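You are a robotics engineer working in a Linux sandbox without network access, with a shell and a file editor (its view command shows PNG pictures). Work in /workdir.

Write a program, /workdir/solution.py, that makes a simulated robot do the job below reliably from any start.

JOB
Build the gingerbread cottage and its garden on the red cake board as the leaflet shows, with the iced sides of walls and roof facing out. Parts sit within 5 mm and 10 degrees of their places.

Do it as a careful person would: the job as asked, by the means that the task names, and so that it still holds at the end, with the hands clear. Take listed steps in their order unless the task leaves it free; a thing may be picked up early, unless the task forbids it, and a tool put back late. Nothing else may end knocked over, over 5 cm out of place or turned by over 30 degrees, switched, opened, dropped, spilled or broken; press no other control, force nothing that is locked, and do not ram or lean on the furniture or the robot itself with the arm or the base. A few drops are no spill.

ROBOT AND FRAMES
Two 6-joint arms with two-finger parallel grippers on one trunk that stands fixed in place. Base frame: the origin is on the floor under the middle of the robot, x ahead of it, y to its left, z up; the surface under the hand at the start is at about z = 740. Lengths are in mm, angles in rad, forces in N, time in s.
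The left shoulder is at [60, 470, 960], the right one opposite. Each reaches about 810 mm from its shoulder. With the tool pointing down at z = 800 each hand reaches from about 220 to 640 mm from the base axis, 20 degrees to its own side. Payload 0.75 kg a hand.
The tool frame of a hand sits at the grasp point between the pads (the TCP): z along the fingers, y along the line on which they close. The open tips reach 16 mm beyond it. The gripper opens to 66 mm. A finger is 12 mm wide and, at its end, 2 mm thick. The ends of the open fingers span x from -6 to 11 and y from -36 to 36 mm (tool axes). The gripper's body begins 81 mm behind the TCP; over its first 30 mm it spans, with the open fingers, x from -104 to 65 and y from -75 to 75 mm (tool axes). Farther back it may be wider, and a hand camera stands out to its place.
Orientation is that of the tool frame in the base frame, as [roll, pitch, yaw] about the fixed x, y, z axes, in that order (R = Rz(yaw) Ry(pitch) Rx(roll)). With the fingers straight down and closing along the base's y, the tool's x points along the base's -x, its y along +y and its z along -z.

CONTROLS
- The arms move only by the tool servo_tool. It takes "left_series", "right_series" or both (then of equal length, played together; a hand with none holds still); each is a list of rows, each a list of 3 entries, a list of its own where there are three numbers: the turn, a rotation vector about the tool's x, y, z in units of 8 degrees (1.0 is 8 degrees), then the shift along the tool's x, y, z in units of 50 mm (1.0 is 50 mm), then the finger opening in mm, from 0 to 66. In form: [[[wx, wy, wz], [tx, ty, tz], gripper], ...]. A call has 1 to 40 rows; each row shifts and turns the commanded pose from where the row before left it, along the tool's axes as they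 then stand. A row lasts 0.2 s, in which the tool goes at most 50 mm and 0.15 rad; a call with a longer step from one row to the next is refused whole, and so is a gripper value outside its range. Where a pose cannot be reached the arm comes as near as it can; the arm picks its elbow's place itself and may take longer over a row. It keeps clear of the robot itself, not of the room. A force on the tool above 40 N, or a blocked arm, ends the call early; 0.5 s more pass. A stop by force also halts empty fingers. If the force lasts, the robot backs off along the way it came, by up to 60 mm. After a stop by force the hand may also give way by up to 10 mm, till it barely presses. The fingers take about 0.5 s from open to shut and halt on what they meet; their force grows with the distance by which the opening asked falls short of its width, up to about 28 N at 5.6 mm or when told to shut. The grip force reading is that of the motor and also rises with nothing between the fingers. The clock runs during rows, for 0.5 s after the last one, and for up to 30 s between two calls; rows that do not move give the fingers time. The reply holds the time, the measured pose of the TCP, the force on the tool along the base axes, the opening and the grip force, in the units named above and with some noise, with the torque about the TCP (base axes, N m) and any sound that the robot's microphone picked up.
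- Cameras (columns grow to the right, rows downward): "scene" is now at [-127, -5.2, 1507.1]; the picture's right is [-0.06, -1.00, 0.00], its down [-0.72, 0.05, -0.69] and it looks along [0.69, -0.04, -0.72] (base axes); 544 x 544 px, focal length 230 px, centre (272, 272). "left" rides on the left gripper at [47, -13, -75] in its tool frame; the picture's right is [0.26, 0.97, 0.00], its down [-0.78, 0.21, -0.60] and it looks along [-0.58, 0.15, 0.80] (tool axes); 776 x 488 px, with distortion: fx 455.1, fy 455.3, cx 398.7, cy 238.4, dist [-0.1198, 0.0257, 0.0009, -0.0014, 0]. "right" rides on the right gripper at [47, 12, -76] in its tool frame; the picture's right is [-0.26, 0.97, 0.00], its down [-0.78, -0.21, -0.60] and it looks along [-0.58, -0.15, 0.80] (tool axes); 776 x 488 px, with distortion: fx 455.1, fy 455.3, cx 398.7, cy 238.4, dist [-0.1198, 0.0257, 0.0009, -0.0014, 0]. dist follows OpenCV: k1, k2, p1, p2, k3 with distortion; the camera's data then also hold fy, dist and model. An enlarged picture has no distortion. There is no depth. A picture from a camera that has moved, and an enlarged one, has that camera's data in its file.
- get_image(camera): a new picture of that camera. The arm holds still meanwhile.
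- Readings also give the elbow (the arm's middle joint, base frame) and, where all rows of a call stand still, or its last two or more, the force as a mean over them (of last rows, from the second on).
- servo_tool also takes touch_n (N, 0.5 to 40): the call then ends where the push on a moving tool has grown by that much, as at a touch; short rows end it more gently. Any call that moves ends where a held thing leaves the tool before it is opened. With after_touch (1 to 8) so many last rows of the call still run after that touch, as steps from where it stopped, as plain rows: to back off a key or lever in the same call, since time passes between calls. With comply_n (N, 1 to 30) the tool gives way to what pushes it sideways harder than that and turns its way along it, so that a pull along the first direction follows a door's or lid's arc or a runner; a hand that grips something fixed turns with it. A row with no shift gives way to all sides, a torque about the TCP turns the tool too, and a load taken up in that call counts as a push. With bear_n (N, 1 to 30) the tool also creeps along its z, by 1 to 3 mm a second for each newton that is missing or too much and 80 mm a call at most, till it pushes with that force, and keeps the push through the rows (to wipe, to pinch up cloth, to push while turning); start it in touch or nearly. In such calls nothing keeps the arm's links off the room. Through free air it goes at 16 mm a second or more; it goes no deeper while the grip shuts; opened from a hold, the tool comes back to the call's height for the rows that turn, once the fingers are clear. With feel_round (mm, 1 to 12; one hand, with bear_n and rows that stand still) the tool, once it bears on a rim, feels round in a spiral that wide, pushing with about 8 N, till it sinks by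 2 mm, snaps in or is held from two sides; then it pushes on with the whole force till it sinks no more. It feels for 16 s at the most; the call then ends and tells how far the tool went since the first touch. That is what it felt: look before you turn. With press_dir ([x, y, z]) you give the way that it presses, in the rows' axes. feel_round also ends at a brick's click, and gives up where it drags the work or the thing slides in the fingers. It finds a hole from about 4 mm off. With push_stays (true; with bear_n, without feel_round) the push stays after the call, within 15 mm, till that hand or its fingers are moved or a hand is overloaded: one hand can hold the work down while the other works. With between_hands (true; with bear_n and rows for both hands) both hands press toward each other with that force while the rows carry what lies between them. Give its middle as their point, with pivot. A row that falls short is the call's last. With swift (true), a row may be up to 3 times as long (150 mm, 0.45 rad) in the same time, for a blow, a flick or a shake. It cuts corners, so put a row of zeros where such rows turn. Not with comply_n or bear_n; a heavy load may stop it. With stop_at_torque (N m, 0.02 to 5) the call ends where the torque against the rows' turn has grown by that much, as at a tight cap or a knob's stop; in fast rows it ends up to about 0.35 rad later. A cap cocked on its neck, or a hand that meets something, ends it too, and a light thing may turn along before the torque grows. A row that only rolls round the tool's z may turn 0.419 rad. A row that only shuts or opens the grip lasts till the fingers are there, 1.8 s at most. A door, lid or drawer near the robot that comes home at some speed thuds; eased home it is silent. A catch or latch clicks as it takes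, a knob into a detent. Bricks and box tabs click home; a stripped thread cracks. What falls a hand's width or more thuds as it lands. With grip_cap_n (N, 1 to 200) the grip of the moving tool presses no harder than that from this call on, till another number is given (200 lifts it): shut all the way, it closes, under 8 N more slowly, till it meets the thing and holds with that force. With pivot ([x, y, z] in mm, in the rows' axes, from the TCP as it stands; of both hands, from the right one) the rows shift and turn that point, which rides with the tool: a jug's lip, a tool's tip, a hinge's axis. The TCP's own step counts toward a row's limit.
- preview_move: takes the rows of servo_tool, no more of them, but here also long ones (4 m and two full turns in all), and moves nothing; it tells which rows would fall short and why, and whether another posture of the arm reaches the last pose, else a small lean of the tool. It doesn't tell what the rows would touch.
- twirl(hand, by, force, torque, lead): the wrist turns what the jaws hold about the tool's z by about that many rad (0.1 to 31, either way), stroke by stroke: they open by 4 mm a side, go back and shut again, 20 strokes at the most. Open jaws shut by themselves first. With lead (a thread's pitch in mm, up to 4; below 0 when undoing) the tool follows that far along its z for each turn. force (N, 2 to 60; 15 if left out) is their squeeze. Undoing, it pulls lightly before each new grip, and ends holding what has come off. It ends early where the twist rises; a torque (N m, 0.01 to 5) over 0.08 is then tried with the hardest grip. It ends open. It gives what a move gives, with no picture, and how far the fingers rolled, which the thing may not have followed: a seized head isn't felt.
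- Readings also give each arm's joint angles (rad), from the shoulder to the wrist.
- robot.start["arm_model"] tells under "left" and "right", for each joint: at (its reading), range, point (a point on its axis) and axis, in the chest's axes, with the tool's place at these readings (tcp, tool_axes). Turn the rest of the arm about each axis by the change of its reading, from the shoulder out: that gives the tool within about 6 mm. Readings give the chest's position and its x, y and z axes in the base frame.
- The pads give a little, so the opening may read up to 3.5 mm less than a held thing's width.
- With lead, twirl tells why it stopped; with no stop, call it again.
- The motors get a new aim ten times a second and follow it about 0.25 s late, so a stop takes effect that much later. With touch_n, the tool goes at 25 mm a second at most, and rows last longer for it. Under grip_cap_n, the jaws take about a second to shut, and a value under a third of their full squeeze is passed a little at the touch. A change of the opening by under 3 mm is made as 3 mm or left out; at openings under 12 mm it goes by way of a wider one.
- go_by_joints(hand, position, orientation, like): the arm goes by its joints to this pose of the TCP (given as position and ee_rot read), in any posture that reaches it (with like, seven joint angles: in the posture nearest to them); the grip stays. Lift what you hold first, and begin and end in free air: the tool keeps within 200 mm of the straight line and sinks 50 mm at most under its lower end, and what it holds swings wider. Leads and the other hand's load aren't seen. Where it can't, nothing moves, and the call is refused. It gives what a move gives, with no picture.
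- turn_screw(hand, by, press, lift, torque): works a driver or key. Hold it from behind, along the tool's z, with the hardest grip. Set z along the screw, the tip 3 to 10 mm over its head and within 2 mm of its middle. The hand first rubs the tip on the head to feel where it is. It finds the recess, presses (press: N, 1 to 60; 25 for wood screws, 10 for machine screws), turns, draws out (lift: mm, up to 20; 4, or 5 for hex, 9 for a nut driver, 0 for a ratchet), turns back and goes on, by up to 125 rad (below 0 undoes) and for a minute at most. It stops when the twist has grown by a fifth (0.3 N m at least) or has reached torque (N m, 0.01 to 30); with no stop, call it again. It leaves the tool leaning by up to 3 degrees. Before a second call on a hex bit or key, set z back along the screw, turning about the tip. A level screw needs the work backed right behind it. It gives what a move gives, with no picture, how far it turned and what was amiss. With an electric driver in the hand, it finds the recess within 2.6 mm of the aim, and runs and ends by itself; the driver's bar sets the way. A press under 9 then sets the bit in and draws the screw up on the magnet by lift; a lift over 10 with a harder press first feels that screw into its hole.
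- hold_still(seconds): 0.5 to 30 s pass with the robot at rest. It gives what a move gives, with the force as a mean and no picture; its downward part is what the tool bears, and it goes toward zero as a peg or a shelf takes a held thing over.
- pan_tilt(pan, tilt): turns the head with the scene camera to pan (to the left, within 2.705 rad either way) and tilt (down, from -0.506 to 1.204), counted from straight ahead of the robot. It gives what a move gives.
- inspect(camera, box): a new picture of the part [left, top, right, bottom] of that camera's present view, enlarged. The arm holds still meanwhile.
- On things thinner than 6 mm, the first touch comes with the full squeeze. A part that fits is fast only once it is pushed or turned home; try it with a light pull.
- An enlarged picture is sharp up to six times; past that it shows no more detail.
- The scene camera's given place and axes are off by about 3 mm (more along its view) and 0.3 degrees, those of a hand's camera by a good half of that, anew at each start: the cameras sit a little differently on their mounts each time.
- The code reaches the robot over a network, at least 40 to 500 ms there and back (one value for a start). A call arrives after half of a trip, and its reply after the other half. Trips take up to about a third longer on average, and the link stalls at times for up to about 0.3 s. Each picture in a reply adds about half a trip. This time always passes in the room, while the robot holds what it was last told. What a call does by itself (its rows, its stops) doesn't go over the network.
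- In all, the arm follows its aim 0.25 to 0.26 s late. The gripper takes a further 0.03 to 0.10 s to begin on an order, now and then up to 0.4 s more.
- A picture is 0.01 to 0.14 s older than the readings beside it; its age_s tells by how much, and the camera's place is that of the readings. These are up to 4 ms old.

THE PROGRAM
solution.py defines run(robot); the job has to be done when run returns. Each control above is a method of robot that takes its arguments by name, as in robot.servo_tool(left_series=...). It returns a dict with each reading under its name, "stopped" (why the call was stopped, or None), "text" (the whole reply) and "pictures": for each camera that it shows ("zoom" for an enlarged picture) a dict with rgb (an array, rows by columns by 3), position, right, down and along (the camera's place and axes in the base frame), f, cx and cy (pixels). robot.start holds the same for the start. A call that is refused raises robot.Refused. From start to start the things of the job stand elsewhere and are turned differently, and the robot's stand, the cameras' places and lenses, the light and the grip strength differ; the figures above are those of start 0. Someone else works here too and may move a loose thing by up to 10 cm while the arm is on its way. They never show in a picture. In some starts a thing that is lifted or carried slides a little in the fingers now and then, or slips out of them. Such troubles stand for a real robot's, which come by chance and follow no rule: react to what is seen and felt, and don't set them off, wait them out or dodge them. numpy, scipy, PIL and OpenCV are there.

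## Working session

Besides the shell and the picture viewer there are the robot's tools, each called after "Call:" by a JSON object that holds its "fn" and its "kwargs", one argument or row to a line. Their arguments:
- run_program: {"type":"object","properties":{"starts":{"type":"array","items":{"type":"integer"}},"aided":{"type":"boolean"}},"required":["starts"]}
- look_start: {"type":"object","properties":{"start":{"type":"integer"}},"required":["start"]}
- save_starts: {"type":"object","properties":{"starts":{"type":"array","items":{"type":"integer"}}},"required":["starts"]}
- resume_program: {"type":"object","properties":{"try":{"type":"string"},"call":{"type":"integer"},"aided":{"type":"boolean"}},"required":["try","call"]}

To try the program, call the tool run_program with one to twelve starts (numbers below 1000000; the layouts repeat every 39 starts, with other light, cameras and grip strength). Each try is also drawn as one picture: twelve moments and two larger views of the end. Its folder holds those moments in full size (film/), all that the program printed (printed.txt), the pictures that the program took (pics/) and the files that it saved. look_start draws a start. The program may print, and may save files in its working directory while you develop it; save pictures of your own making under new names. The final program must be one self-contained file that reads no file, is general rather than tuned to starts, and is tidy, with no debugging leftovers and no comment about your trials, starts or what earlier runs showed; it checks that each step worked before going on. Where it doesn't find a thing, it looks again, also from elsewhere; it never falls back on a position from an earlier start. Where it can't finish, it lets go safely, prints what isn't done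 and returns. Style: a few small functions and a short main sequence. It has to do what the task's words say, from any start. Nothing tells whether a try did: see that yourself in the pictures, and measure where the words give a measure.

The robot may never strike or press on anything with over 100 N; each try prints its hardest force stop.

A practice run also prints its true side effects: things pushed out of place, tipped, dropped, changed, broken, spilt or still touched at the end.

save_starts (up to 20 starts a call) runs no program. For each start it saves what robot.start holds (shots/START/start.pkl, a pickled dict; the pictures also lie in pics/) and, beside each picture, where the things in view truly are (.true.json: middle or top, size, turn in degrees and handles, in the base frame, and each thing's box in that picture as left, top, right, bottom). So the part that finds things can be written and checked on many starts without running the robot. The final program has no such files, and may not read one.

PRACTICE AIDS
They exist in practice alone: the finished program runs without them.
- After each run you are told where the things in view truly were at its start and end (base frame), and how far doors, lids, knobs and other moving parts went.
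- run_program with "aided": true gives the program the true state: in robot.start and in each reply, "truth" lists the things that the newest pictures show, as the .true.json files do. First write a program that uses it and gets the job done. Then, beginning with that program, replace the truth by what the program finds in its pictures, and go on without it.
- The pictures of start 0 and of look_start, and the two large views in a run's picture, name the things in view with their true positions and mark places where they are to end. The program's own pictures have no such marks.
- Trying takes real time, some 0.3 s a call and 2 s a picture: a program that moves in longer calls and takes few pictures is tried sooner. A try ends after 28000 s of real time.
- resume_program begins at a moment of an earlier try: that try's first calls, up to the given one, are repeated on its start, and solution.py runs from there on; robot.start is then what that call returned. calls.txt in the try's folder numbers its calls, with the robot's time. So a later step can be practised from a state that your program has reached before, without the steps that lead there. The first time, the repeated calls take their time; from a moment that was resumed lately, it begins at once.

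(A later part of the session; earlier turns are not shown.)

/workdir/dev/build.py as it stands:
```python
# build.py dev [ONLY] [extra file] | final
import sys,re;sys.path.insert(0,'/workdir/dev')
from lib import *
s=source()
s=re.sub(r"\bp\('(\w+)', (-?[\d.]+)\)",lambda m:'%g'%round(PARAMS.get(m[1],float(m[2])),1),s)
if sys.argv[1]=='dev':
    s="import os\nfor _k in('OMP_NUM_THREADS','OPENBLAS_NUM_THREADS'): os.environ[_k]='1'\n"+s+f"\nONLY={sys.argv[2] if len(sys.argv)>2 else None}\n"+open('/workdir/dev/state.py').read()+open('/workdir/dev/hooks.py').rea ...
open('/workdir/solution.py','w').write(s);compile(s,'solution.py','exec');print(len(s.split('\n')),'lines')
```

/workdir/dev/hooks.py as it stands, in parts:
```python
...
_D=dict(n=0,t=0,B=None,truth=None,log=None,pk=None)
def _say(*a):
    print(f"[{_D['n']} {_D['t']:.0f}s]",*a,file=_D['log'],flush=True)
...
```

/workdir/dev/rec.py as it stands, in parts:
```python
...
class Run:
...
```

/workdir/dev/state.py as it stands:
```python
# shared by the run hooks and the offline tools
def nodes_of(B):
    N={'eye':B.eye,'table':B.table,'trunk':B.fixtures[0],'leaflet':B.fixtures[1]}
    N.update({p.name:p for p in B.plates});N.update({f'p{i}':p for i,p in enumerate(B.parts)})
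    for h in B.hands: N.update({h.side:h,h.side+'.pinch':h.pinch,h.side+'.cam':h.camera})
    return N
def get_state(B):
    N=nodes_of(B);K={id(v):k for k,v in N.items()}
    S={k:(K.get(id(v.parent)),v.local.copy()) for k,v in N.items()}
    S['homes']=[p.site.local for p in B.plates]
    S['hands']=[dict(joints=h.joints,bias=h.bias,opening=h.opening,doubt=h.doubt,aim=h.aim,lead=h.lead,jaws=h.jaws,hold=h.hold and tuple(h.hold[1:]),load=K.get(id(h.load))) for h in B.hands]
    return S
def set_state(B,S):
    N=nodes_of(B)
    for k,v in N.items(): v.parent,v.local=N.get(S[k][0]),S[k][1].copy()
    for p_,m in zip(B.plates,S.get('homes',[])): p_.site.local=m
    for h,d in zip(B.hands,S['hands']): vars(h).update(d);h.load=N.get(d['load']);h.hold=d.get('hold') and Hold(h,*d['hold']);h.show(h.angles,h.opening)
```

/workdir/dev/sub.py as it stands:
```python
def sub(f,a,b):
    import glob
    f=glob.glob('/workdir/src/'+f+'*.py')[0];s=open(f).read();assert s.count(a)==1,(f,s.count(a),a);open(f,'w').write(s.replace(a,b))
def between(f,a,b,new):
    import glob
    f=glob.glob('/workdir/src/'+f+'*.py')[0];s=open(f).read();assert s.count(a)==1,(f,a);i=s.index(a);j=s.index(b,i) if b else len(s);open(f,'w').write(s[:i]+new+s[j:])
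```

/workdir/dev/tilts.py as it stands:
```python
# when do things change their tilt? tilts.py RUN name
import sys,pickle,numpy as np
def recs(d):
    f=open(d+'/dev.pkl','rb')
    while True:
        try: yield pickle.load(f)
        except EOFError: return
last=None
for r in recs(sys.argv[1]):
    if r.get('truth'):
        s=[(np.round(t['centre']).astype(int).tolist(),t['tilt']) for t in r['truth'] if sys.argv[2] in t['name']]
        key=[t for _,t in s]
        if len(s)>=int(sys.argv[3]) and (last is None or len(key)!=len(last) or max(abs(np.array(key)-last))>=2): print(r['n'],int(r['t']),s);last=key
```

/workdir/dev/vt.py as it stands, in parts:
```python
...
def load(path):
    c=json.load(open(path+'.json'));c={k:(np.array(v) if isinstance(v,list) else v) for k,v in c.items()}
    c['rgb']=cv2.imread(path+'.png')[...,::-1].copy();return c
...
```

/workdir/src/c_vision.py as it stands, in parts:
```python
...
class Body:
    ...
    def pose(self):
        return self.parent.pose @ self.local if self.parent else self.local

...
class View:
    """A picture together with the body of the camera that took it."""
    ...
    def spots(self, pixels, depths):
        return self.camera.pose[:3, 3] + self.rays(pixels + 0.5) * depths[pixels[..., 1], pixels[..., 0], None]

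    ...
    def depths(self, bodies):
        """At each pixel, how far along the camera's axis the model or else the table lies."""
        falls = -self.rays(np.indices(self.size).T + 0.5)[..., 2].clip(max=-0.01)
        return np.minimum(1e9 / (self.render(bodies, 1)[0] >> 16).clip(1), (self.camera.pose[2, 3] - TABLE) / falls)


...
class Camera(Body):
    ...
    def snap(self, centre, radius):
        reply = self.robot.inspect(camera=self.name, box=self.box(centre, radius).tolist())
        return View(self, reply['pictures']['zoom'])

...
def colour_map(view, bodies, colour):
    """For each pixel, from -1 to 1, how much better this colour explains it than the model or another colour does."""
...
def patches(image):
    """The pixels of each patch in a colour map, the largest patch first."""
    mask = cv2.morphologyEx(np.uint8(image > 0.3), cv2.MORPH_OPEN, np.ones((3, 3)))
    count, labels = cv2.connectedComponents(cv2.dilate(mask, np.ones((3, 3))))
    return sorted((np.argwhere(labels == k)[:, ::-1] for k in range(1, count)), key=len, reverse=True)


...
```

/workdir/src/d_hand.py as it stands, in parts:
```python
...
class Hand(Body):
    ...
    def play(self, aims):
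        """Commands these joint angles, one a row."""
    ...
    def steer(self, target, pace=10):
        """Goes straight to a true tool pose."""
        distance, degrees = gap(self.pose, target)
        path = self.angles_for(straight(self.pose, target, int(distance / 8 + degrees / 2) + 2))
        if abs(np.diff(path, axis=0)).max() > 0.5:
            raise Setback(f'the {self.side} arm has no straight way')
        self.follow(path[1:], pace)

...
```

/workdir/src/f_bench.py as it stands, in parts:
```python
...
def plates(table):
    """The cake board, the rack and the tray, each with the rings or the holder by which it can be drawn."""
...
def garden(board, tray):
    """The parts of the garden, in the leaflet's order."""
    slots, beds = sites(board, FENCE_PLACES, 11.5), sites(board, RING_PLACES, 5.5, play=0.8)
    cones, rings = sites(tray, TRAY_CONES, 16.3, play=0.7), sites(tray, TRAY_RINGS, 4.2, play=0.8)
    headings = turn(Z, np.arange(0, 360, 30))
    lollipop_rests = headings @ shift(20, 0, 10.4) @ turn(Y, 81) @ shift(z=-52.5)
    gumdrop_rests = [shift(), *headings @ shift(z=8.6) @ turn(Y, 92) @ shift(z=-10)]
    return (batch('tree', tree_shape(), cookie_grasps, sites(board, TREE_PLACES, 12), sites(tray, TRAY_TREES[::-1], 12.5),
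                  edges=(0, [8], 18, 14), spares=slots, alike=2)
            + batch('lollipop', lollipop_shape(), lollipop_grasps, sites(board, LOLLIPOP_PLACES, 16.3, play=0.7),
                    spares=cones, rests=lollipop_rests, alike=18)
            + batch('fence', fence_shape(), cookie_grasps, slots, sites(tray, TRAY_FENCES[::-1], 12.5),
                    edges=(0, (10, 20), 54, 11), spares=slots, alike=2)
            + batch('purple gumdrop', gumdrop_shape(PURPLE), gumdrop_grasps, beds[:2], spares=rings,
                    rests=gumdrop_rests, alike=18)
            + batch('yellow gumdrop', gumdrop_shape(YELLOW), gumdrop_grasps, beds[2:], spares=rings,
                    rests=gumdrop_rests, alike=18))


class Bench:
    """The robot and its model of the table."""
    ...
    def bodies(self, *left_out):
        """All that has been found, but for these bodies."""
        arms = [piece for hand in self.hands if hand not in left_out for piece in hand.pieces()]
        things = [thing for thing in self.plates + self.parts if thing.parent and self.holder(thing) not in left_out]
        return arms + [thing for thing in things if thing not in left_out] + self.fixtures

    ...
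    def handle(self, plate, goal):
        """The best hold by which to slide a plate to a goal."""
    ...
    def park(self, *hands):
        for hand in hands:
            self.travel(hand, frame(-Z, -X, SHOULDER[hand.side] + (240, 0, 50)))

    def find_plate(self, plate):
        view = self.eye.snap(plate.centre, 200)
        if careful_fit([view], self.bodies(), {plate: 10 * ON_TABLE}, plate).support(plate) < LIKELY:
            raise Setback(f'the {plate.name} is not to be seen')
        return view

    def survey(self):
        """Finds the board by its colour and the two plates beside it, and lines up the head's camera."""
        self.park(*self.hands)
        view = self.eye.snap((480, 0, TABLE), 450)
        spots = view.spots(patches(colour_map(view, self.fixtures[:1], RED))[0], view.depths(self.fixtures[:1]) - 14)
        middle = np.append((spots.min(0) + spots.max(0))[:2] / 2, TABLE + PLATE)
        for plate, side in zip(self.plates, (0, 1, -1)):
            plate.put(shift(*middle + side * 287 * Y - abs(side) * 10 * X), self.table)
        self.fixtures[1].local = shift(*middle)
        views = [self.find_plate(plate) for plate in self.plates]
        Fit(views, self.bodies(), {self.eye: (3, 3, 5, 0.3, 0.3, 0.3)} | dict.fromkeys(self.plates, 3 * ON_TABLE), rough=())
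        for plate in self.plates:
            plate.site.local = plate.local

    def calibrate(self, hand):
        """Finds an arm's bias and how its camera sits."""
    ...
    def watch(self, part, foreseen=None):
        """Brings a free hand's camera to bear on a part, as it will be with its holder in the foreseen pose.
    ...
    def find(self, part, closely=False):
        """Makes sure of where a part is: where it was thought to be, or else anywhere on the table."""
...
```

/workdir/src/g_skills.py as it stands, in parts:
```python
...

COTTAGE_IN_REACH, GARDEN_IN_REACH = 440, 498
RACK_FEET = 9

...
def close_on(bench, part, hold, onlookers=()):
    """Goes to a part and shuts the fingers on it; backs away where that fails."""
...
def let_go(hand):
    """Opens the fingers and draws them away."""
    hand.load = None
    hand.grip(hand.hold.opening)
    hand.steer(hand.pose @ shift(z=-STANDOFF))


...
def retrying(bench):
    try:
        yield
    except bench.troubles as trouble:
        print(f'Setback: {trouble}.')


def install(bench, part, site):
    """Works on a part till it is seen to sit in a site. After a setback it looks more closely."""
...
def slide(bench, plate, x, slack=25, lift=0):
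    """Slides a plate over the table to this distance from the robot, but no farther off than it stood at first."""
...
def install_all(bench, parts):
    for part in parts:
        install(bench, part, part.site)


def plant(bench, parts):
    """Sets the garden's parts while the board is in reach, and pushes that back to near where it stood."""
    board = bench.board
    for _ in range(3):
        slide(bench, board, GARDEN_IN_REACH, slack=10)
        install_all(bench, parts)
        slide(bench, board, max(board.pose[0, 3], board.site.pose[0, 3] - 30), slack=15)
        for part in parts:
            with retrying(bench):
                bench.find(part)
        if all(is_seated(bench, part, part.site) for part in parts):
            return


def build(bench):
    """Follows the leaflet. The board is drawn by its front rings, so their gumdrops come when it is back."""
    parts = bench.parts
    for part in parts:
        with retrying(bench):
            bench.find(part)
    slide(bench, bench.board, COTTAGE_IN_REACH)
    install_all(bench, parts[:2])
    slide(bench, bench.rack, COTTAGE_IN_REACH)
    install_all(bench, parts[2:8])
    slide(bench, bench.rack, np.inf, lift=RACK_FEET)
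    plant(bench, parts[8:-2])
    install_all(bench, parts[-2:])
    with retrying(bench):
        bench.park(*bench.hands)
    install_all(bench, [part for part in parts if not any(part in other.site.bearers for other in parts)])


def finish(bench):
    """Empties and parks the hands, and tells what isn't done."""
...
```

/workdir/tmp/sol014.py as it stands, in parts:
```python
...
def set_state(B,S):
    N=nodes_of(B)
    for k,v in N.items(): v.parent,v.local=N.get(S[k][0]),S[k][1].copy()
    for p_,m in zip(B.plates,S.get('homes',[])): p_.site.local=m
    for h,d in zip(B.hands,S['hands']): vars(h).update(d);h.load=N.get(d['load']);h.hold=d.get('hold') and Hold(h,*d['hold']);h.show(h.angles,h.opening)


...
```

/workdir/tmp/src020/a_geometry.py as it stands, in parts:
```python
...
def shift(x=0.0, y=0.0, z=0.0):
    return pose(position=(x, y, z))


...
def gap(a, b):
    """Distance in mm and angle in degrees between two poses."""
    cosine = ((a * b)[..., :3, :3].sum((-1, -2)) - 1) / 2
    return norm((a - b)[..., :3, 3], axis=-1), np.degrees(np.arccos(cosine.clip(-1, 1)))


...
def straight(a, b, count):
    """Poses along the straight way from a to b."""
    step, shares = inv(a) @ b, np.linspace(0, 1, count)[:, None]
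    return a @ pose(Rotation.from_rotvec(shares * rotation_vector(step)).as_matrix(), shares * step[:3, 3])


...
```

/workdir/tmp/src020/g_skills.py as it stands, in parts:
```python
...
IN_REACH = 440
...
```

```bash
cd /workdir; for s in 10 34 25 26 0 7 29 24 5; do echo "== $s"; n=$(grep -n "drag board" runs/020_start$s/dev.log | tail -1 | cut -d: -f1); sed -n "$n,+40p" runs/020_start$s/dev.log | grep -E "steer|plate b|shut|!!|let_go" | awk '/shut/{p=1} p' | head -12 | cut -c1-130; python dev/tilts.py runs/020_start$s tree 3 | tail -2 | cut -c1-150; done
```

```text
== 10
[1431 1937s]    shut left 43.8
[1432 1939s]    steer left [18.9 -0.4  0.   0.  -0.   0.1] left [-17.6  -0.8   0.    1.    1.5  -0.2] calls 1
[1433 1942s]    steer left [36.4  0.5 -0.  -1.  -1.5  0.3] left [-10.4 -10.7   0.2  -0.2   0.   -1.5] calls 1
[1434 1945s]    steer left [29.2 10.3 -0.1  0.2 -0.1  1.6] left [-4.1 -9.8  0.6 -1.  -0.7 -2. ] calls 1
[1435 1947s]    steer left [22.9  9.4 -0.6  1.   0.7  2.1] left [-5.4 -5.3  0.6 -0.3  0.2 -0.7] calls 1
[1436 1950s]    steer left [24.2  4.9 -0.6  0.3 -0.2  0.9] left [-1.9  0.1  0.5 -0.   0.1  0.2] calls 1
[1437 1952s]    steer left [20.8 -0.5 -0.5  0.  -0.2 -0.1] left [1.8 2.8 0.6 0.  0.4 0.7] calls 1
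[1438 1954s]    steer left [17.1 -3.2 -0.6  0.  -0.4 -0.6] left [ 5.1  3.5  0.8 -0.1 -0.1  0.4] calls 1
[1439 1955s]    steer left [13.8 -3.9 -0.8  0.1  0.1 -0.3] left [-1.   2.1  0.6  0.2 -0.1  0.6] calls 1
[1440 1956s]    steer left [ 1.  -2.1 -0.6 -0.2  0.1 -0.6] left [1.  1.5 0.6 0.2 0.1 0.5] calls 1
[1441 1958s] let_go left
[1443 1962s]    steer left [-8.9  0.4 54.3  0.   0.  -0. ] left [-4.  -0.7 -4.9 -0.   0.5 -0.4] calls 1
768 1090 [([638, -165, 788], 0), ([450, 173, 806], 0), ([521, 172, 788], 0)]
1445 1970 [([677, -39, 788], 10), ([605, 177, 788], 9), ([675, 178, 788], 10)]
== 34
[1775 2781s]    shut right 43.6
[1776 2783s]    steer right [20.2  0.3  0.  -0.   0.  -0.1] left [-18.5   1.2   0.2  -1.2   1.8   0.3] calls 1
[1777 2786s]    steer right [38.7 -1.  -0.2  1.2 -1.8 -0.4] left [-10.5   9.5  -0.7   0.4   0.4   1. ] calls 1
[1778 2789s]    steer right [30.7 -9.3  0.8 -0.4 -0.4 -1.1] left [-4.7  7.6 -0.6  0.7 -0.4  1.3] calls 1
[1779 2792s]    steer right [24.9 -7.3  0.7 -0.7  0.4 -1.4] left [ 6.4 -1.3 -0.9  0.5 -0.6  0.4] calls 1
[1780 2794s]    steer right [13.8  1.6  0.9 -0.5  0.6 -0.5] left [-3.2 -1.5 -0.6 -0.4  0.7 -0.1] calls 1
[1781 2796s]    steer right [23.4  1.7  0.7  0.4 -0.7  0. ] left [ 0.2 -2.1 -0.6 -0.5  0.4 -0.5] calls 1
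[1782 2798s]    steer right [20.   2.4  0.6  0.5 -0.4  0.4] left [ 1.6 -1.7 -1.1  0.   0.3 -0.7] calls 1
[1783 2800s]    steer right [-1.6  1.7  1.1 -0.  -0.3  0.7] left [ 2.9 -2.2 -0.8  0.  -0.3 -0.4] calls 1
[1784 2802s] let_go right
[1786 2806s]    steer right [-0.7 -0.1 55.   0.   0.  -0. ] left [-2.3 -0.  -5.2 -0.4  1.  -0.1] calls 1
[1788 2814s] plate board at [584.5 -86.8] off home [ 3.1 -6.  -0.3  0.1  0.  -0.5]
1245 2030 [([645, -300, 788], 0), ([461, 23, 830], 0), ([528, 23, 788], 0)]
1788 2813 [([672, -200, 788], 0), ([610, 17, 788], 11), ([674, 17, 788], 0)]
== 25
[1403 2085s]    shut right 44.0
[1404 2087s]    steer right [18.7 -0.   0.  -0.  -0.   0. ] left [-17.9   0.6   0.7  -1.1   1.7   0.1] calls 1
[1405 2090s]    steer right [36.6 -0.6 -0.7  1.1 -1.7 -0.1] left [-10.2   7.7  -0.2   0.2   0.6   1.1] calls 1
[1406 2092s]    steer right [28.9 -7.8  0.2 -0.2 -0.6 -1.1] left [ 0.3  7.1  0.2  0.7 -0.6  1. ] calls 1
[1407 2094s]    steer right [18.5 -7.1 -0.2 -0.7  0.5 -1. ] left [-3.1  3.4  0.3  0.1 -0.2  0.8] calls 1
[1408 2097s]    steer right [21.8 -3.4 -0.3 -0.1  0.2 -0.8] left [ 2.7 -0.4  0.2  0.3 -0.2 -0.2] calls 1
[1409 2098s]    steer right [-2.7  0.4 -0.2 -0.3  0.2  0.2] left [ 2.6 -0.4  0.2  0.3 -0.2 -0.2] calls 1
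[1410 2099s] let_go right
[1412 2103s]    steer right [ 0.6 -0.2 55.  -0.   0.   0. ] left [-3.6 -1.6 -4.  -0.2  0.6 -0.1] calls 1
[1414 2111s] plate board at [ 538.5 -137.7] off home [ 2.1  0.9 -0.2  0.   0.2 -0.1]
[1420 2126s]    steer right [ -1.7   1.5 -31.5   2.1   0.6  -0.7] left [-0.8  1.5 -2.9  0.   0.1  0.4] calls 1
[1427 2132s]    steer right [ -0.6   3.9 -21.9   1.1  -0.1  -0.5] left [ 1.  -0.9  1.1 -0.3 -0.1 -0.2] calls 1
841 1306 [([595, -350, 788], 0), ([595, -425, 788], 0), ([527, -27, 815], 1)]
1414 2110 [([618, -243, 788], 9), ([552, -26, 788], 0), ([629, -26, 788], 11)]
== 26
[1374 2031s]    shut left 44.0
[1375 2033s]    steer left [18.4 -0.  -0.   0.  -0.   0.1] left [-17.5  -0.1  -0.1   0.9   1.5  -0.3] calls 1
[1376 2036s]    steer left [35.9  0.1  0.1 -0.9 -1.5  0.4] left [-13.3 -11.5  -0.6  -0.2   0.5  -0.9] calls 1
[1377 2038s]    steer left [31.7 11.4  0.5  0.2 -0.5  1. ] left [-17.6 -10.8  -0.5  -0.6   0.5  -1.6] calls 1
[1378 2041s]    steer left [36.  10.7  0.4  0.6 -0.5  1.7] left [-1.2 -3.3 -0.6 -0.2 -0.2 -1.5] calls 1
[1379 2043s]    steer left [19.6  3.2  0.6  0.2  0.2  1.5] left [ 5.5  2.4 -0.6  0.1 -0.1  0.1] calls 1
[1380 2046s]    steer left [-5.5 -2.4  0.6 -0.1  0.1 -0.1] left [ 5.5  2.5 -0.3 -0.1 -0.3  0.2] calls 1
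[1381 2047s] let_go left
[1383 2051s]    steer left [-8.3  0.1 54.4  0.   0.  -0. ] left [ -2.1   2.8 -10.8   0.9   0.8   0. ] calls 1
[1385 2058s] plate board at [537.5  18.2] off home [ 4.4  1.4 -0.1 -0.1  0.1 -0. ]
[1390 2071s]    steer right [ 16.  -13.3 -35.1  -0.9  -1.1   0.6] left [ 0.6  1.8 -5.4 -0.1  0.3 -0. ] calls 1
[1397 2078s]    steer right [  7.6  -7.7 -18.3  -0.1  -0.5   0.4] left [ 2.4 -0.3 -0.3  0.2 -0.5 -0.1] calls 1
813 1229 [([584, -195, 788], 0), ([459, 122, 788], 0), ([528, 122, 788], 0)]
1385 2058 [([624, -92, 788], 0), ([548, 124, 788], 13), ([631, 125, 788], 12)]
== 0
[1450 2290s]    shut right 43.7
[1451 2292s]    steer right [18.8  1.6  0.  -0.   0.  -0. ] left [-14.3   0.2  -0.5  -0.6   1.5  -0.1] calls 1
[1452 2295s]    steer right [33.1  1.4  0.5  0.6 -1.5  0. ] left [-6.4  6.8 -1.   0.2  0.4  0.8] calls 1
[1453 2297s]    steer right [25.1 -5.2  1.  -0.2 -0.4 -0.9] left [-4.5  4.9 -1.3  0.2 -0.1  1. ] calls 1
[1454 2300s]    steer right [23.3 -3.3  1.3 -0.2  0.1 -1. ] left [ 0.2  0.5 -0.7  0.  -0.2  0.8] calls 1
[1455 2302s]    steer right [18.6  1.1  0.7 -0.   0.2 -0.8] left [-1.5 -0.6 -0.8 -0.   0.1 -0.1] calls 1
[1456 2304s]    steer right [20.2  2.2  0.8  0.  -0.1  0.1] left [ 2.3 -2.4 -0.6 -0.3  0.  -0.8] calls 1
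[1457 2307s]    steer right [16.5  4.   0.6  0.3 -0.   0.7] left [ 2.1 -2.8  0.  -0.3  0.3 -0.6] calls 1
[1458 2309s]    steer right [16.7  4.4 -0.   0.3 -0.3  0.5] left [ 1.3 -1.6 -0.2  0.2  0.1 -0.5] calls 1
[1459 2310s]    steer right [-1.3  1.6  0.2 -0.2 -0.1  0.5] left [ 2.3 -1.2  0.   0.1 -0.1 -0.4] calls 1
[1460 2312s] let_go right
[1462 2316s]    steer right [-0.4 -0.5 55.   0.  -0.  -0. ] left [-4.  -1.5 -3.3 -0.4  0.6  0.2] calls 1
917 1493 [([503, -220, 825], 2), ([450, 10, 788], 0), ([520, 11, 788], 0)]
930 1506 [([521, -205, 805], 0), ([450, 10, 788], 0), ([520, 11, 788], 0)]
== 7
[1510 2045s]    shut right 43.8
[1511 2047s]    steer right [18.2 -0.4 -0.  -0.  -0.  -0. ] left [-17.3   0.8  -1.2  -1.3   1.7   0.3] calls 1
[1512 2049s]    steer right [35.5 -1.2  1.2  1.3 -1.7 -0.3] left [-13.2   8.9  -2.1   0.4   0.4   1.1] calls 1
[1513 2052s]    steer right [31.3 -9.3  2.1 -0.4 -0.5 -1.1] left [ 1.1  1.6 -2.1  0.6 -0.6  1.4] calls 1
[1514 2054s]    steer right [17.1 -2.   2.1 -0.6  0.6 -1.4] left [ 3.9 -3.9 -1.9 -0.1 -0.1  0. ] calls 1
[1515 2056s]    steer right [14.3  3.5  1.9  0.   0.1 -0.1] left [-0.  -2.5 -1.8 -0.3  0.5 -0.8] calls 1
[1516 2058s]    steer right [ 0.   2.5  1.8  0.3 -0.5  0.8] left [ 1.6 -2.7 -1.6 -0.2 -0.1 -0.5] calls 1
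[1517 2059s] let_go right
[1519 2064s]    steer right [-0.2  0.2 55.   0.   0.  -0. ] left [-1.4 -3.2 -3.8 -1.   0.9  0.1] calls 1
[1521 2071s] plate board at [535.6 -41.6] off home [ 1.  -4.6 -0.2  0.   0.2 -0.4]
[1527 2085s]    steer right [  7.1  -2.8 -27.    1.2  -2.4   0.8] left [ 1.1  5.  -3.4  0.   0.   0.8] calls 1
[1534 2093s]    steer right [  0.8   5.8 -21.6  -0.1  -0.8   0.2] left [-1.4  2.  -0.3  0.   0.3  0.2] calls 1
855 1269 [([595, -250, 788], 0), ([354, -23, 856], 27), ([530, 75, 788], 0)]
895 1323 [([595, -250, 788], 0), ([460, 84, 827], 1), ([530, 75, 788], 0)]
== 29
[2067 3683s]    shut right 43.8
[2068 3685s]    steer right [17.   0.3  0.  -0.   0.  -0. ] left [-16.3  -0.1   0.3  -1.    1.5   0.4] calls 1
[2069 3688s]    steer right [33.3  0.4 -0.3  1.  -1.5 -0.4] left [-10.9   9.1  -0.1   0.4   0.5   1. ] calls 1
[2070 3691s]    steer right [27.9 -8.9  0.1 -0.4 -0.5 -1.1] left [-4.   7.8 -0.4  0.7 -0.1  1.5] calls 1
[2071 3693s]    steer right [21.  -7.6  0.5 -0.7  0.1 -1.6] left [-5.7  4.7 -0.5  0.2 -0.2  1. ] calls 1
[2072 3696s]    steer right [22.7 -4.4  0.5 -0.3  0.2 -1.1] left [-1.7  0.1 -0.  -0.3  0.3  0.2] calls 1
[2073 3698s]    steer right [18.7  0.2  0.   0.2 -0.3 -0.2] left [ 4.1 -2.4 -0.2 -0.3  0.1 -0.6] calls 1
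[2074 3701s]    steer right [-4.1  2.4  0.2  0.3 -0.1  0.6] left [ 4.2 -2.4 -0.3  0.1 -0.3 -0.6] calls 1
[2075 3702s] let_go right
[2077 3706s]    steer right [-0.1  0.  55.   0.  -0.  -0. ] left [-0.7 -0.2 -5.4 -0.7  0.6  0. ] calls 1
[2079 3714s] plate board at [545.6 -40.4] off home [ 4.2 -1.  -0.   0.1 -0.  -0.8]
[2085 3727s]    steer right [ 14.5  -9.3 -31.9  -0.9  -0.1  -0.2] left [-1.4  2.3 -6.9  0.1  0.4 -0. ] calls 1
867 1602 [([595, -250, 788], 0), ([357, 8, 855], 17), ([518, 72, 788], 0)]
896 1655 [([595, -250, 788], 0), ([446, 71, 833], 1), ([518, 72, 788], 0)]
== 24
[1598 2796s]    shut right 43.6
[1599 2798s]    steer right [ 9.8  0.6 -0.   0.   0.   0.5] left [-9.2  0.3  0.1 -0.5  0.8 -0.4] calls 1
[1600 2800s]    steer right [19.   0.3 -0.1  0.5 -0.8  1. ] left [-11.7   4.3  -0.2  -0.4   0.8   0.5] calls 1
[1601 2802s]    steer right [21.5 -3.7  0.2  0.5 -0.7  0. ] left [-7.2  7.1 -0.3  0.3  0.   1.5] calls 1
[1602 2805s]    steer right [ 7.2 -7.1  0.3 -0.3 -0.  -1.5] left [-7.   7.  -0.4  0.4 -0.1  1.5] calls 1
[1603 2807s] let_go right
[1605 2811s]    steer right [-0.2 -0.9 55.   0.  -0.  -0. ] left [ 0.1 -0.3 -1.6 -0.5  0.1  0.1] calls 1
[1607 2819s] plate board at [470.  -25.7] off home [-8.1  5.4  0.1 -0.  -0.1  0.1]
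[1613 2834s]    steer right [  2.1   2.4 -37.9  -2.4  -1.8  -0.3] left [-4.2  0.9 -4.4 -0.3  1.  -0.3] calls 1
[1617 2839s]    steer right [ -0.9  -0.8 -21.   -0.5  -1.5  -0.2] left [ 2.5 -0.1  0.9  0.2 -0.3 -0.1] calls 1
[1624 2848s]    shut right 15.1
[1625 2851s]    steer right [ 0.  0. 45. -0. -0.  0.] left [-1.  -0.6 -0.4 -0.1 -0.2  0.1] calls 1
857 1583 [([553, -256, 788], 0), ([373, -12, 864], 33), ([544, 65, 788], 0)]
887 1632 [([553, -256, 788], 0), ([476, 69, 827], 0), ([544, 65, 788], 0)]
== 5
[1805 3277s]    shut right 44.0
[1806 3279s]    steer right [19.4 -0.3 -0.   0.  -0.  -0. ] left [-15.    3.5   0.1  -0.3   1.2  -0. ] calls 1
[1807 3282s]    steer right [34.4 -3.8 -0.2  0.3 -1.3 -0. ] left [-16.8  11.1   0.4   0.1   0.7   1.5] calls 1
[1808 3285s]    steer right [ 36.2 -11.3  -0.4  -0.1  -0.7  -1.5] left [-8.5  9.6  0.5  0.8 -0.5  2.4] calls 1
[1809 3288s]    steer right [27.9 -9.8 -0.5 -0.8  0.5 -2.4] left [-6.9  6.9  1.   0.2 -0.   1.3] calls 1
[1810 3291s]    steer right [26.3 -7.2 -1.  -0.2  0.  -1.3] left [-0.5  2.   1.3  0.1  0.1 -0.2] calls 1
[1811 3293s]    steer right [19.9 -2.2 -1.3 -0.1 -0.1  0.2] left [ 4.2 -2.1  1.8  0.3 -0.2 -0.4] calls 1
[1812 3295s]    steer right [15.2  1.9 -1.8 -0.3  0.2  0.3] left [ 1.  -1.5  2.  -0.1  0.1 -0.5] calls 1
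[1813 3297s]    steer right [-1.   1.5 -2.   0.1 -0.1  0.5] left [ 1.3 -1.3  1.8 -0.1  0.1 -0.5] calls 1
[1814 3298s] let_go right
[1816 3303s]    steer right [-8.4  0.  54.4 -0.  -0.   0. ] left [-5.8  0.7 -8.6 -0.6  1.   0.3] calls 1
[1818 3311s] plate board at [576.7 -43.7] off home [-1.2 -3.6 -0.1 -0.1  0.1 -0.6]
831 1465 [([644, -259, 788], 0), ([362, -32, 889], 15), ([533, 74, 788], 0)]
860 1514 [([644, -259, 788], 0), ([462, 78, 830], 1), ([533, 74, 788], 0)]
```

```bash
cd /workdir; cat > tmp/ed.py <<'EOF'
import sys;sys.path.insert(0,'dev')
from sub import *
sub('g',"COTTAGE_IN_REACH, GARDEN_IN_REACH = 440, 498\nRACK_FEET = 9","IN_REACH, RACK_FEET = 445, 9")
sub('g',"        slide(bench, board, GARDEN_IN_REACH, slack=10)\n","        slide(bench, board, IN_REACH, slack=15)\n")
sub('g',"board.site.pose[0, 3] - 30), slack=15)","board.site.pose[0, 3] - 25), slack=20)")
sub('g',"slide(bench, bench.board, COTTAGE_IN_REACH)","slide(bench, bench.board, IN_REACH, slack=15)")
sub('g',"slide(bench, bench.rack, COTTAGE_IN_REACH)","slide(bench, bench.rack, IN_REACH)")
sub('f',"shift(20, 0, 10.4)","shift(20, 0, 10.7)")
EOF
python tmp/ed.py; cat > dev/x5.py <<'EOF'

# ---- drag experiment
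def _tilts(B,tag):
    B.eye.snap(B.board.centre,200)
    _say('TILT',tag,[(round(t['centre'][0]),round(t['centre'][1]),t['tilt']) for t in (_D['truth'] or []) if ('tree' in t['name'] or 'fence' in t['name'])])
def _xdrag(B,plate,goal,pace,step,lift):
    hold=B.handle(plate,goal);hand=hold.hand;B.park(hand.other);close_on(B,plate,hold)
    start,sag,end=hand.pose,hand.sag,goal@inv(plate.pose)@hand.pose
    _tilts(B,'shut')
    try:
        for tool in [start]*2*bool(lift)+list(straight(start,end,int(gap(start,end)[0]/step)+2)[1:])+[end]:
            hand.steer(shift(z=lift)@tool,pace=pace);_tilts(B,'step')
        if lift: hand.steer(end,pace=pace);_tilts(B,'down')
        hand.play(np.linspace(hand.aim,hand.joints+hand.lead+sag,4 if pace>4 else 12)[1:]);_tilts(B,'unwound')
    finally:
        plate.local=shift(*(hand.pose-start)[:2,3])@plate.local
        let_go(hand);_tilts(B,'letgo')
def experiment(robot):
    B=Bench(robot);B.survey()
    for hand in B.hands: B.calibrate(hand)
    for part in B.parts:
        with retrying(B): B.find(part)
    slide(B,B.board,IN_REACH,slack=15)
    for part in B.parts[8:-2]:
        with retrying(B): install(B,part,part.site)
    V=[(2,30,0),(1,200,0),(6,25,0),(2,30,4),(3.5,200,0)];k=int(abs(robot.start['left_position'][0])*10)
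    home=B.board.site.pose;far=shift(min(555-home[0,3],0) if home[0,3]>520 else 555-home[0,3])@home;near=shift(445-home[0,3])@home
    for trial in range(5):
        if _D['t']>1900: break
        v=V[(k+trial)%len(V)]
        for name,goal in (('push',far),('pull',near)):
            with retrying(B):
                _say('TRIAL',name,v);B.park(*B.hands);B.find_plate(B.board);_xdrag(B,B.board,goal,*v)
        with retrying(B):
            B.park(*B.hands);B.find_plate(B.board)
            install_all(B,B.parts[8:11])
    slide(B,B.board,np.inf)
    for part in B.parts[-2:]:
        with retrying(B): install(B,part,part.site)
    finish(B)
EOF
python dev/build.py dev "[8,11,13,15,17]" dev/x5.py && (time timeout 560 python dev/fake.py 25) 2>&1 | tail -8; grep -E "=====|SETBACK|TRIAL|Trace|Error" tmp/fake/dev.log | head -40
```

```text
2120 lines
Not in place: side wall, side wall, door gable, window gable, door, roof panel, roof panel, chimney, tree, tree, lollipop, fence, purple gumdrop, yellow gumdrop.

real	2m8.803s
user	2m6.624s
sys	0m1.466s
[124 197s] ===== 8 tree 44s [ 0.   0.1 -1.  -0.1  0.  -0. ]
[169 245s] ===== 11 lollipop 48s [ 0.1  0.  -1.   0.  -0.2  0.3]
[210 291s] ===== 13 fence 46s [ 0.   0.  -1.   0.1  0.3 -0. ]
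[250 332s] ===== 15 purple gumdrop 40s [-0.2 -0.  -1.1  0.3 -0.1 -0.5]
[250 332s] TRIAL push (1, 200, 0)
[277 388s] TRIAL pull (1, 200, 0)
[305 449s] TRIAL push (6, 25, 0)
[333 480s] TRIAL pull (6, 25, 0)
[365 527s] TRIAL push (2, 30, 4)
[399 574s] TRIAL pull (2, 30, 4)
[437 637s] TRIAL push (3.5, 200, 0)
[459 667s] TRIAL pull (3.5, 200, 0)
[485 713s] TRIAL push (2, 30, 0)
[513 753s] TRIAL pull (2, 30, 0)
[608 891s] ===== 17 yellow gumdrop 36s [ 0.1 -0.  -1.   0.5  0.2 -0.4]
```

```bash
cd /workdir; grep -n -E "identify|SETBACK|not to be" runs/020_start24/dev.log | head -30 | cut -c1-200; cat dev/multi.py; python - <<'EOF'
import pickle
L=pickle.load(open('dev/layouts.pkl','rb'))[24]
print(L['tray'][:3,3])
for t in L['truth']:
    if 'lolli' in t['name'] or 'gum' in t['name']: print(t)
EOF
```

```text
30:[29 43s] identify lollipop True at [ 476.3 -278.3  783.4] tilt 2 on tray cpu 3.8 est-true [-7.7  4.7  0.4] tilt 0 lollipop
34:[34 59s] identify lollipop False at [ 0.   0.  31.4] tilt 0 on None cpu 6.2 est-true [-341.  -237.  -753.6] tilt 0 gingerbread side wall
37:[37 70s] identify lollipop False at [ 0.   0.  31.4] tilt 0 on None cpu 7.7 est-true [-341.  -237.  -753.6] tilt 0 gingerbread side wall
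40:[41 92s] identify lollipop False at [ 0.   0.  31.4] tilt 0 on None cpu 7.6 est-true [-341.  -237.  -753.6] tilt 0 gingerbread side wall
45:[50 129s] identify lollipop False at [ 0.   0.  31.4] tilt 0 on None cpu 4.5 est-true [-341.  -237.  -753.6] tilt 0 gingerbread side wall
49:[54 148s] identify lollipop False at [ 0.   0.  31.4] tilt 0 on None cpu 4.6 est-true [-341.  -237.  -753.6] tilt 0 gingerbread side wall
53:[58 165s] identify lollipop False at [ 0.   0.  31.4] tilt 0 on None cpu 4.8 est-true [-341.  -237.  -753.6] tilt 0 gingerbread side wall
62:[71 207s] identify lollipop False at [ 0.   0.  31.4] tilt 0 on None cpu 4.3 est-true [-341.  -237.  -753.6] tilt 0 gingerbread side wall
65:[74 215s] identify lollipop False at [ 0.   0.  31.4] tilt 0 on None cpu 4.4 est-true [-341.  -237.  -753.6] tilt 0 gingerbread side wall
68:[77 224s] identify lollipop False at [ 0.   0.  31.4] tilt 0 on None cpu 6.4 est-true [-341.  -237.  -753.6] tilt 0 gingerbread side wall
69:[77 224s] SETBACK the lollipop is not to be found
75:[84 244s] identify purple gumdrop True at [ 386.7 -241.6  762.3] tilt 2 on tray cpu 7.6 est-true [-7.3  3.4  0.3] tilt 0 gumdrop
79:[89 266s] identify purple gumdrop True at [ 513.4 -368.2  762.9] tilt 1 on tray cpu 8.4 est-true [-42.6 -37.2 -25.1] tilt 0 tree cookie
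83:[94 291s] identify yellow gumdrop True at [ 333.9 -404.2  762.9] tilt 6 on table cpu 7.1 est-true [-94.1 -19.2  -7.1] tilt 0 gingerbread fence
87:[99 314s] identify yellow gumdrop True at [ 599.  -317.3  762.6] tilt 3 on tray cpu 9.7 est-true [ 43.   13.7 -25.4] tilt 0 tree cookie
795:[1055 1879s] SETBACK ease_in the lollipop has caught on its way in
796:[1055 1879s] SETBACK the lollipop has caught on its way in
887:[1180 2093s] identify lollipop False at [ 0.   0.  31.4] tilt 0 on None cpu 7.4 est-true [-411.   -56.  -751.6] tilt 0 lollipop
890:[1183 2105s] identify lollipop True at [ 603.1 -420.5  760.3] tilt 82 on tray cpu 3.8 est-true [-6.9  3.5  1.3] tilt 81 lollipop
1088:[1444 2508s] SETBACK ease_in the purple gumdrop is not where it was thought to be
1089:[1444 2508s] SETBACK the purple gumdrop is not where it was thought to be
1098:[1453 2530s] SETBACK ease_in the purple gumdrop is not where it was thought to be
1099:[1453 2530s] SETBACK the purple gumdrop is not where it was thought to be
# multi.py mode half cols RUN:n ... : crops round the subject of fits from several runs
import sys;sys.path.insert(0,'/workdir/dev')
from rec import *
mode,half,cols=sys.argv[1],float(sys.argv[2]),int(sys.argv[3]);ims=[];labs=[];Rs={}
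for a in sys.argv[4:]:
    run,n=a.split(':');R=Rs.get(run) or Rs.setdefault(run,Run(run));r=R.fit(int(n));set_state(R.B,r['pre' if mode=='pre' else 'post']);body=R.N[r['subject']]
    for v,(c,k) in zip(R.views(r),r['views']):
        im=v.rgb[...,::-1].copy() if mode=='raw' else overlay(v,R.B.bodies());px=v.pixels(body.centre);h=half*v.focal/apply(inv(v.camera.pose),body.centre)[2];s=130/h
        ims.append(cv2.warpAffine(im,np.array([[s,0,130-s*px[0]],[0,s,130-s*px[1]]]),(260,260),flags=cv2.INTER_CUBIC));labs.append(f'{run[4:]} {k} {c}')
montage(ims,cols,'/workdir/tmp/a.png',labs)
[ 486.08819297 -332.86230974  752.        ]
{'name': 'lollipop', 'centre': [484.0, -283.0, 783.0], 'size': [22.0, 21.0, 63.0], 'yaw': -88.0, 'tilt': 0, 'foot_top_z': [752.0, 815.0], 'box': [341, 265, 347, 275]}
{'name': 'lollipop', 'centre': [610.0, -424.0, 759.0], 'size': [22.0, 21.0, 63.0], 'yaw': -120.0, 'tilt': 81, 'foot_top_z': [740.0, 779.0]}
{'name': 'gumdrop', 'centre': [394.0, -245.0, 762.0], 'size': [18.0, 18.0, 20.0], 'yaw': 5.0, 'tilt': 0, 'foot_top_z': [752.0, 771.0], 'box': [333, 293, 339, 300]}
```

```bash
cd /workdir; python - <<'EOF'
import sys;sys.path.insert(0,'dev')
from rec import *
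R=Run('020_start24')
for r in R.fits:
    if r.get('what')=='identify' and (r['n']<100 or 1170<r['n']<1190): print(r['n'],r['spot'],r['ok'])
EOF
python dev/rec.py 020_start24 raw 3 0.6 34 50 71
```

```text
29 [ 517.  -298.1  767.4] True
34 [ 663.8 -185.9  789.5] False
37 [ 663.1 -170.8  787.6] False
41 [ 665.3 -151.9  793.9] False
50 [484.4 -96.5 768.6] False
54 [551.8  69.4 765.8] False
58 [428.3 -67.3 766.1] False
71 [408.  -27.1 766.1] False
74 [ 379.7 -164.6  767.9] False
77 [364.3  -1.5 766. ] False
84 [ 386.5 -241.2  760.1] True
89 [ 514.2 -368.3  759.1] True
94 [ 332.8 -404.   758.9] True
99 [ 598.6 -317.2  758.8] True
1180 [ 663.8 -185.8  789.6] False
1183 [ 575.7 -402.8  766.8] True
```

View /workdir/tmp/a.png

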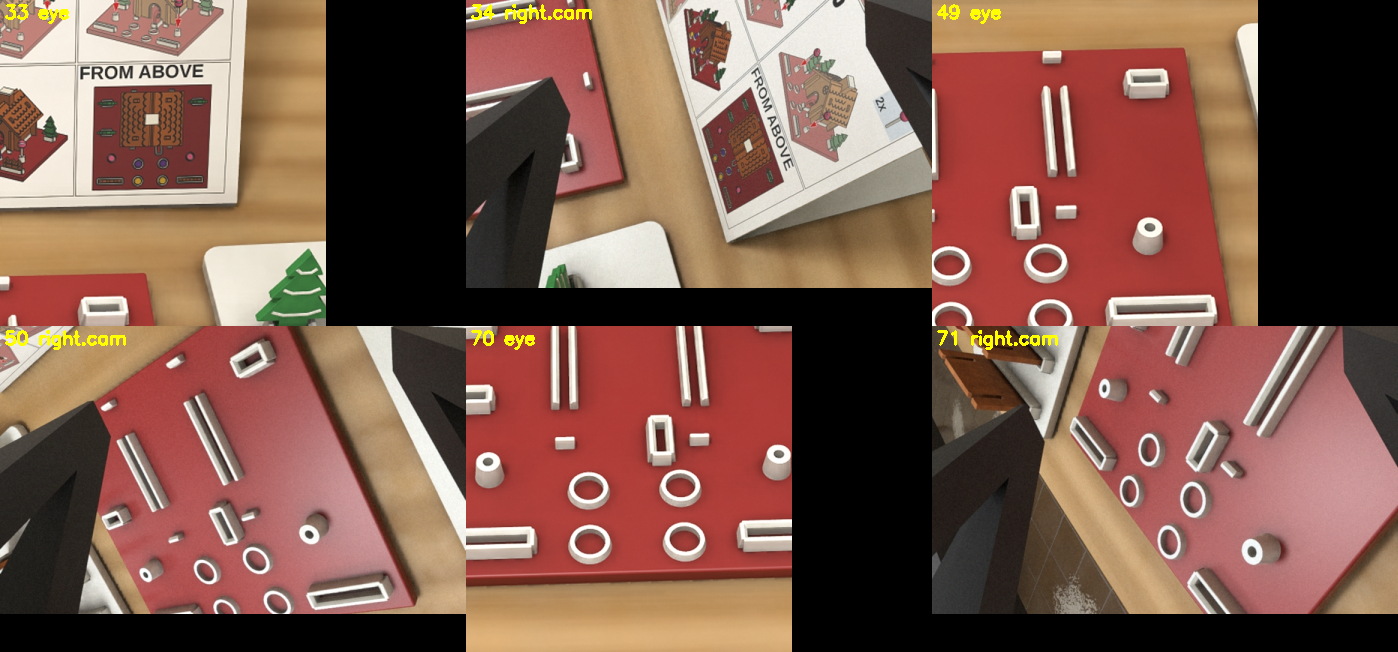

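```bash
cd /workdir; sed -n 54,64p runs/020_start24/dev.log | cut -c1-160; python - <<'EOF'
import sys;sys.path.insert(0,'dev')
from rec import *
R=Run('020_start24');B=R.B
r=[f for f in R.fits if f['n']<=68 and f['subject']=='tray'][-1];print(r['n'],r['views'])
set_state(B,r['post']);part=B.parts[12];part.parent=None
v=View(B.hands[1].camera,load(R.pic[r['n']+1]))
cm=colour_map(v,B.bodies(part),part.shape.colour);depths=v.depths(B.bodies(part))-0.6*part.shape.radius
for p_ in patches(cm)[:12]:
    d=depths[p_[:,1],p_[:,0]].mean();print(v.spots(p_,depths).mean(0),len(p_),'mm2',round(len(p_)*(d/v.focal)**2),'mean',cm[p_[:,1],p_[:,0]].mean().round(2))
cv2.imwrite('tmp/a.png',np.vstack([v.rgb[...,::-1],np.repeat(np.uint8((cm+1)*127)[...,None],3,2)]))
for p_ in B.parts:
    pts,face=p_.shape.skin;print(p_.name,len(pts),round(p_.shape.radius))
EOF
grep -n -A14 "def skin" src/b_shapes.py
```

```text
[59 176s]    travel right to [ 300. -470. 1010.] z [ -0.  -0. -10.] left [ 3.9  4.2 -3.   0.9 -0.3 -0. ] q [-0. -3. 21.  0. 14. -0.] bias [ 1.2 -2.5  3.2  0.2 -
[60 182s]    travel left to [414.4 384.1 953.6] z [ 5. -8. -3.] left [-3.  -6.8  3.1 -0.8 -0.2 -1.7] q [-2.  0. 24. 16. 11.  6.] bias [-0.5 -1.1  1.4  0.4 -0.1 
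[62 182s]    fit rack sup 0.75 agr 0.93 0.78 w1 cpu 0.3 moved [-0.2 -0.4 -0.   0.   0.  -0.2] left [-0.8  3.8 -0.2  0.1 -0.  -0.3] 
[64 191s]    travel left to [ 300.  470. 1010.] z [ -0.  -0. -10.] left [ 0.9  2.  -3.1 -0.6 -0.6  1.1] q [ 0. -4. 21.  0. 14.  0.] bias [-1.5 -0.9  1.2 -0.6  0
[65 195s]    travel right to [ 448.7 -411.6  938.3] z [ -2.  -1. -10.] left [-0.5 -2.6  3.4 -0.5 -0.3 -0.1] q [  2.   4.  15.  -1.  16. -11.] bias [ 1.2 -2.5  3
[67 195s]    fit tray sup 0.81 agr 0.90 0.83 w1 cpu 0.3 moved [ 0.   0.  -0.  -0.  -0.  -0.1] right [-5.2 -2.8 -1.5 -1.3 -0.1 -1.6] 
[69 207s]    travel right to [ 547.7 -183.7  944.2] z [ 1.  8. -6.] left [-1.9  2.2 -4.1 -0.4  0.1  0.9] q [ 2.  6. 13. 11. 11. 22.] bias [ 1.3 -3.2  4.7 -0.5 -
[71 207s]    fit board sup 0.87 agr 0.92 0.76 w1 cpu 0.2 moved [ 0.  0.  0. -0. -0.  0.] right [ 4.2 -1.4 -2.3  0.4 -1.9  0.8] 
[71 207s] identify lollipop False at [ 0.   0.  31.4] tilt 0 on None cpu 4.3 est-true [-341.  -237.  -753.6] tilt 0 gingerbread side wall
[72 215s]    travel right to [ 498.2 -282.   887.1] z [ 1.  8. -6.] left [ 1.   5.  -2.7  0.4  0.2  0.1] q [ 1.  5. 17. 11. 11. 22.] bias [ 1.  -2.5  4.3  0.4 -
[74 215s]    fit board sup 0.88 agr 0.87 0.81 w1 cpu 0.2 moved [ 0.  0.  0. -0. -0.  0.] right [-0.5 -0.2 -0.5  0.2  0.1 -0.3] 
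67 [('eye', 66), ('right.cam', 67)]
[408.1 -27.2 766.2] 3849 mm2 3474 mean 0.69
[ 379.7 -164.7  768.1] 1428 mm2 950 mean 0.37
[364.3  -1.8 766.2] 509 mm2 467 mean 0.37
[ 425.1 -360.3  980.9] 75 mm2 2 mean 0.2
[418.7 -19.4 766.1] 65 mm2 60 mean 0.11
[376.4 -19.8 766.3] 59 mm2 53 mean 0.1
[394.1 -98.  767.1] 25 mm2 19 mean 0.35
side wall 600 73
side wall 600 73
door gable 600 85
window gable 600 85
door 600 24
roof panel 600 80
roof panel 600 80
chimney 600 28
tree 600 43
tree 600 43
tree 600 43
lollipop 600 35
lollipop 600 35
fence 600 33
fence 600 33
purple gumdrop 600 16
purple gumdrop 600 16
yellow gumdrop 600 16
yellow gumdrop 600 16
42:    def skin(self):
43-        """Points spread evenly over the surface, and the face that each lies on."""
44-        grids = [self.grid(k, (self.areas.sum() / 8000) ** 0.5, 0.1) for k in range(len(self.faces))]
45-        face = np.repeat(range(len(grids)), [len(grid) for grid in grids])
46-        areas = np.cumsum(self.areas[face] / np.bincount(face)[face])
47-        picks = np.searchsorted(areas, np.linspace(0.001, 0.999, 600) * areas[-1])
48-        return np.vstack(grids)[picks], face[picks]
49-
50-    @cached_property
51-    def heart(self):
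52-        """The middle of what has the main colour."""
53-        points, face = self.skin
54-        return points[(self.colours[face] == self.colour).all(1)].mean(0)
55-
56-
```

View /workdir/tmp/a.png

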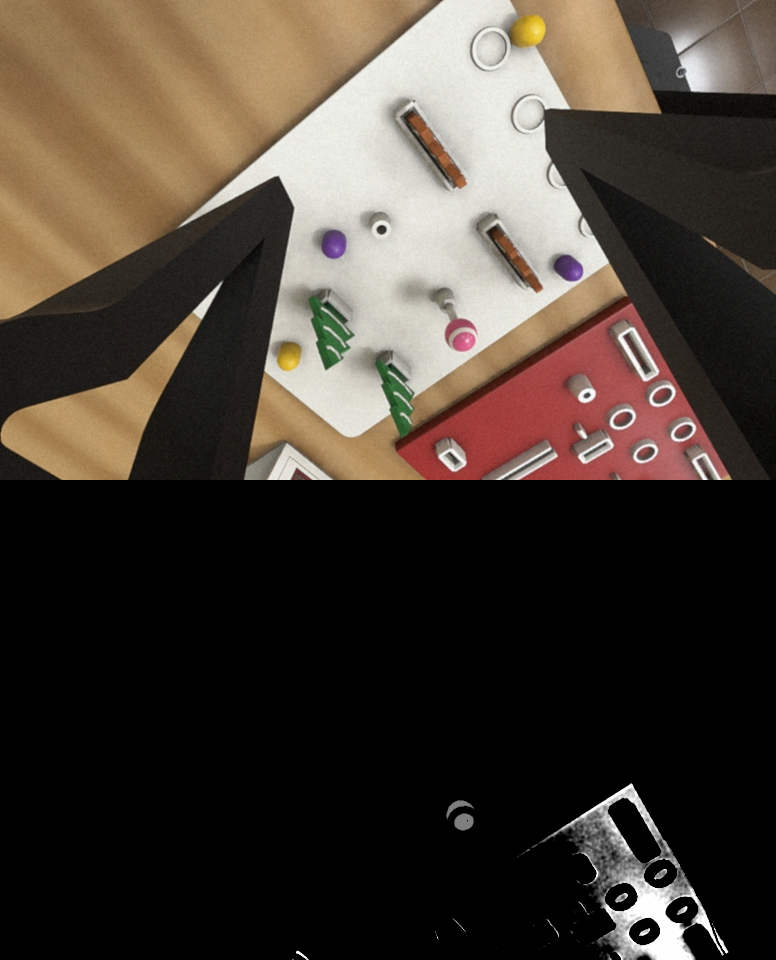

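```bash
cd /workdir; python - <<'EOF'
import sys;sys.path.insert(0,'dev')
from sub import *
sub('f',"        for plate in self.plates:\n            for hand in self.watch(plate):","        for plate in self.plates[::-1]:\n            for hand in self.watch(plate):")
EOF
sed -i 's/>1900/>1550/' dev/x5.py; python dev/build.py dev "list(range(8,19))" dev/x5.py
```

```text
2120 lines
```

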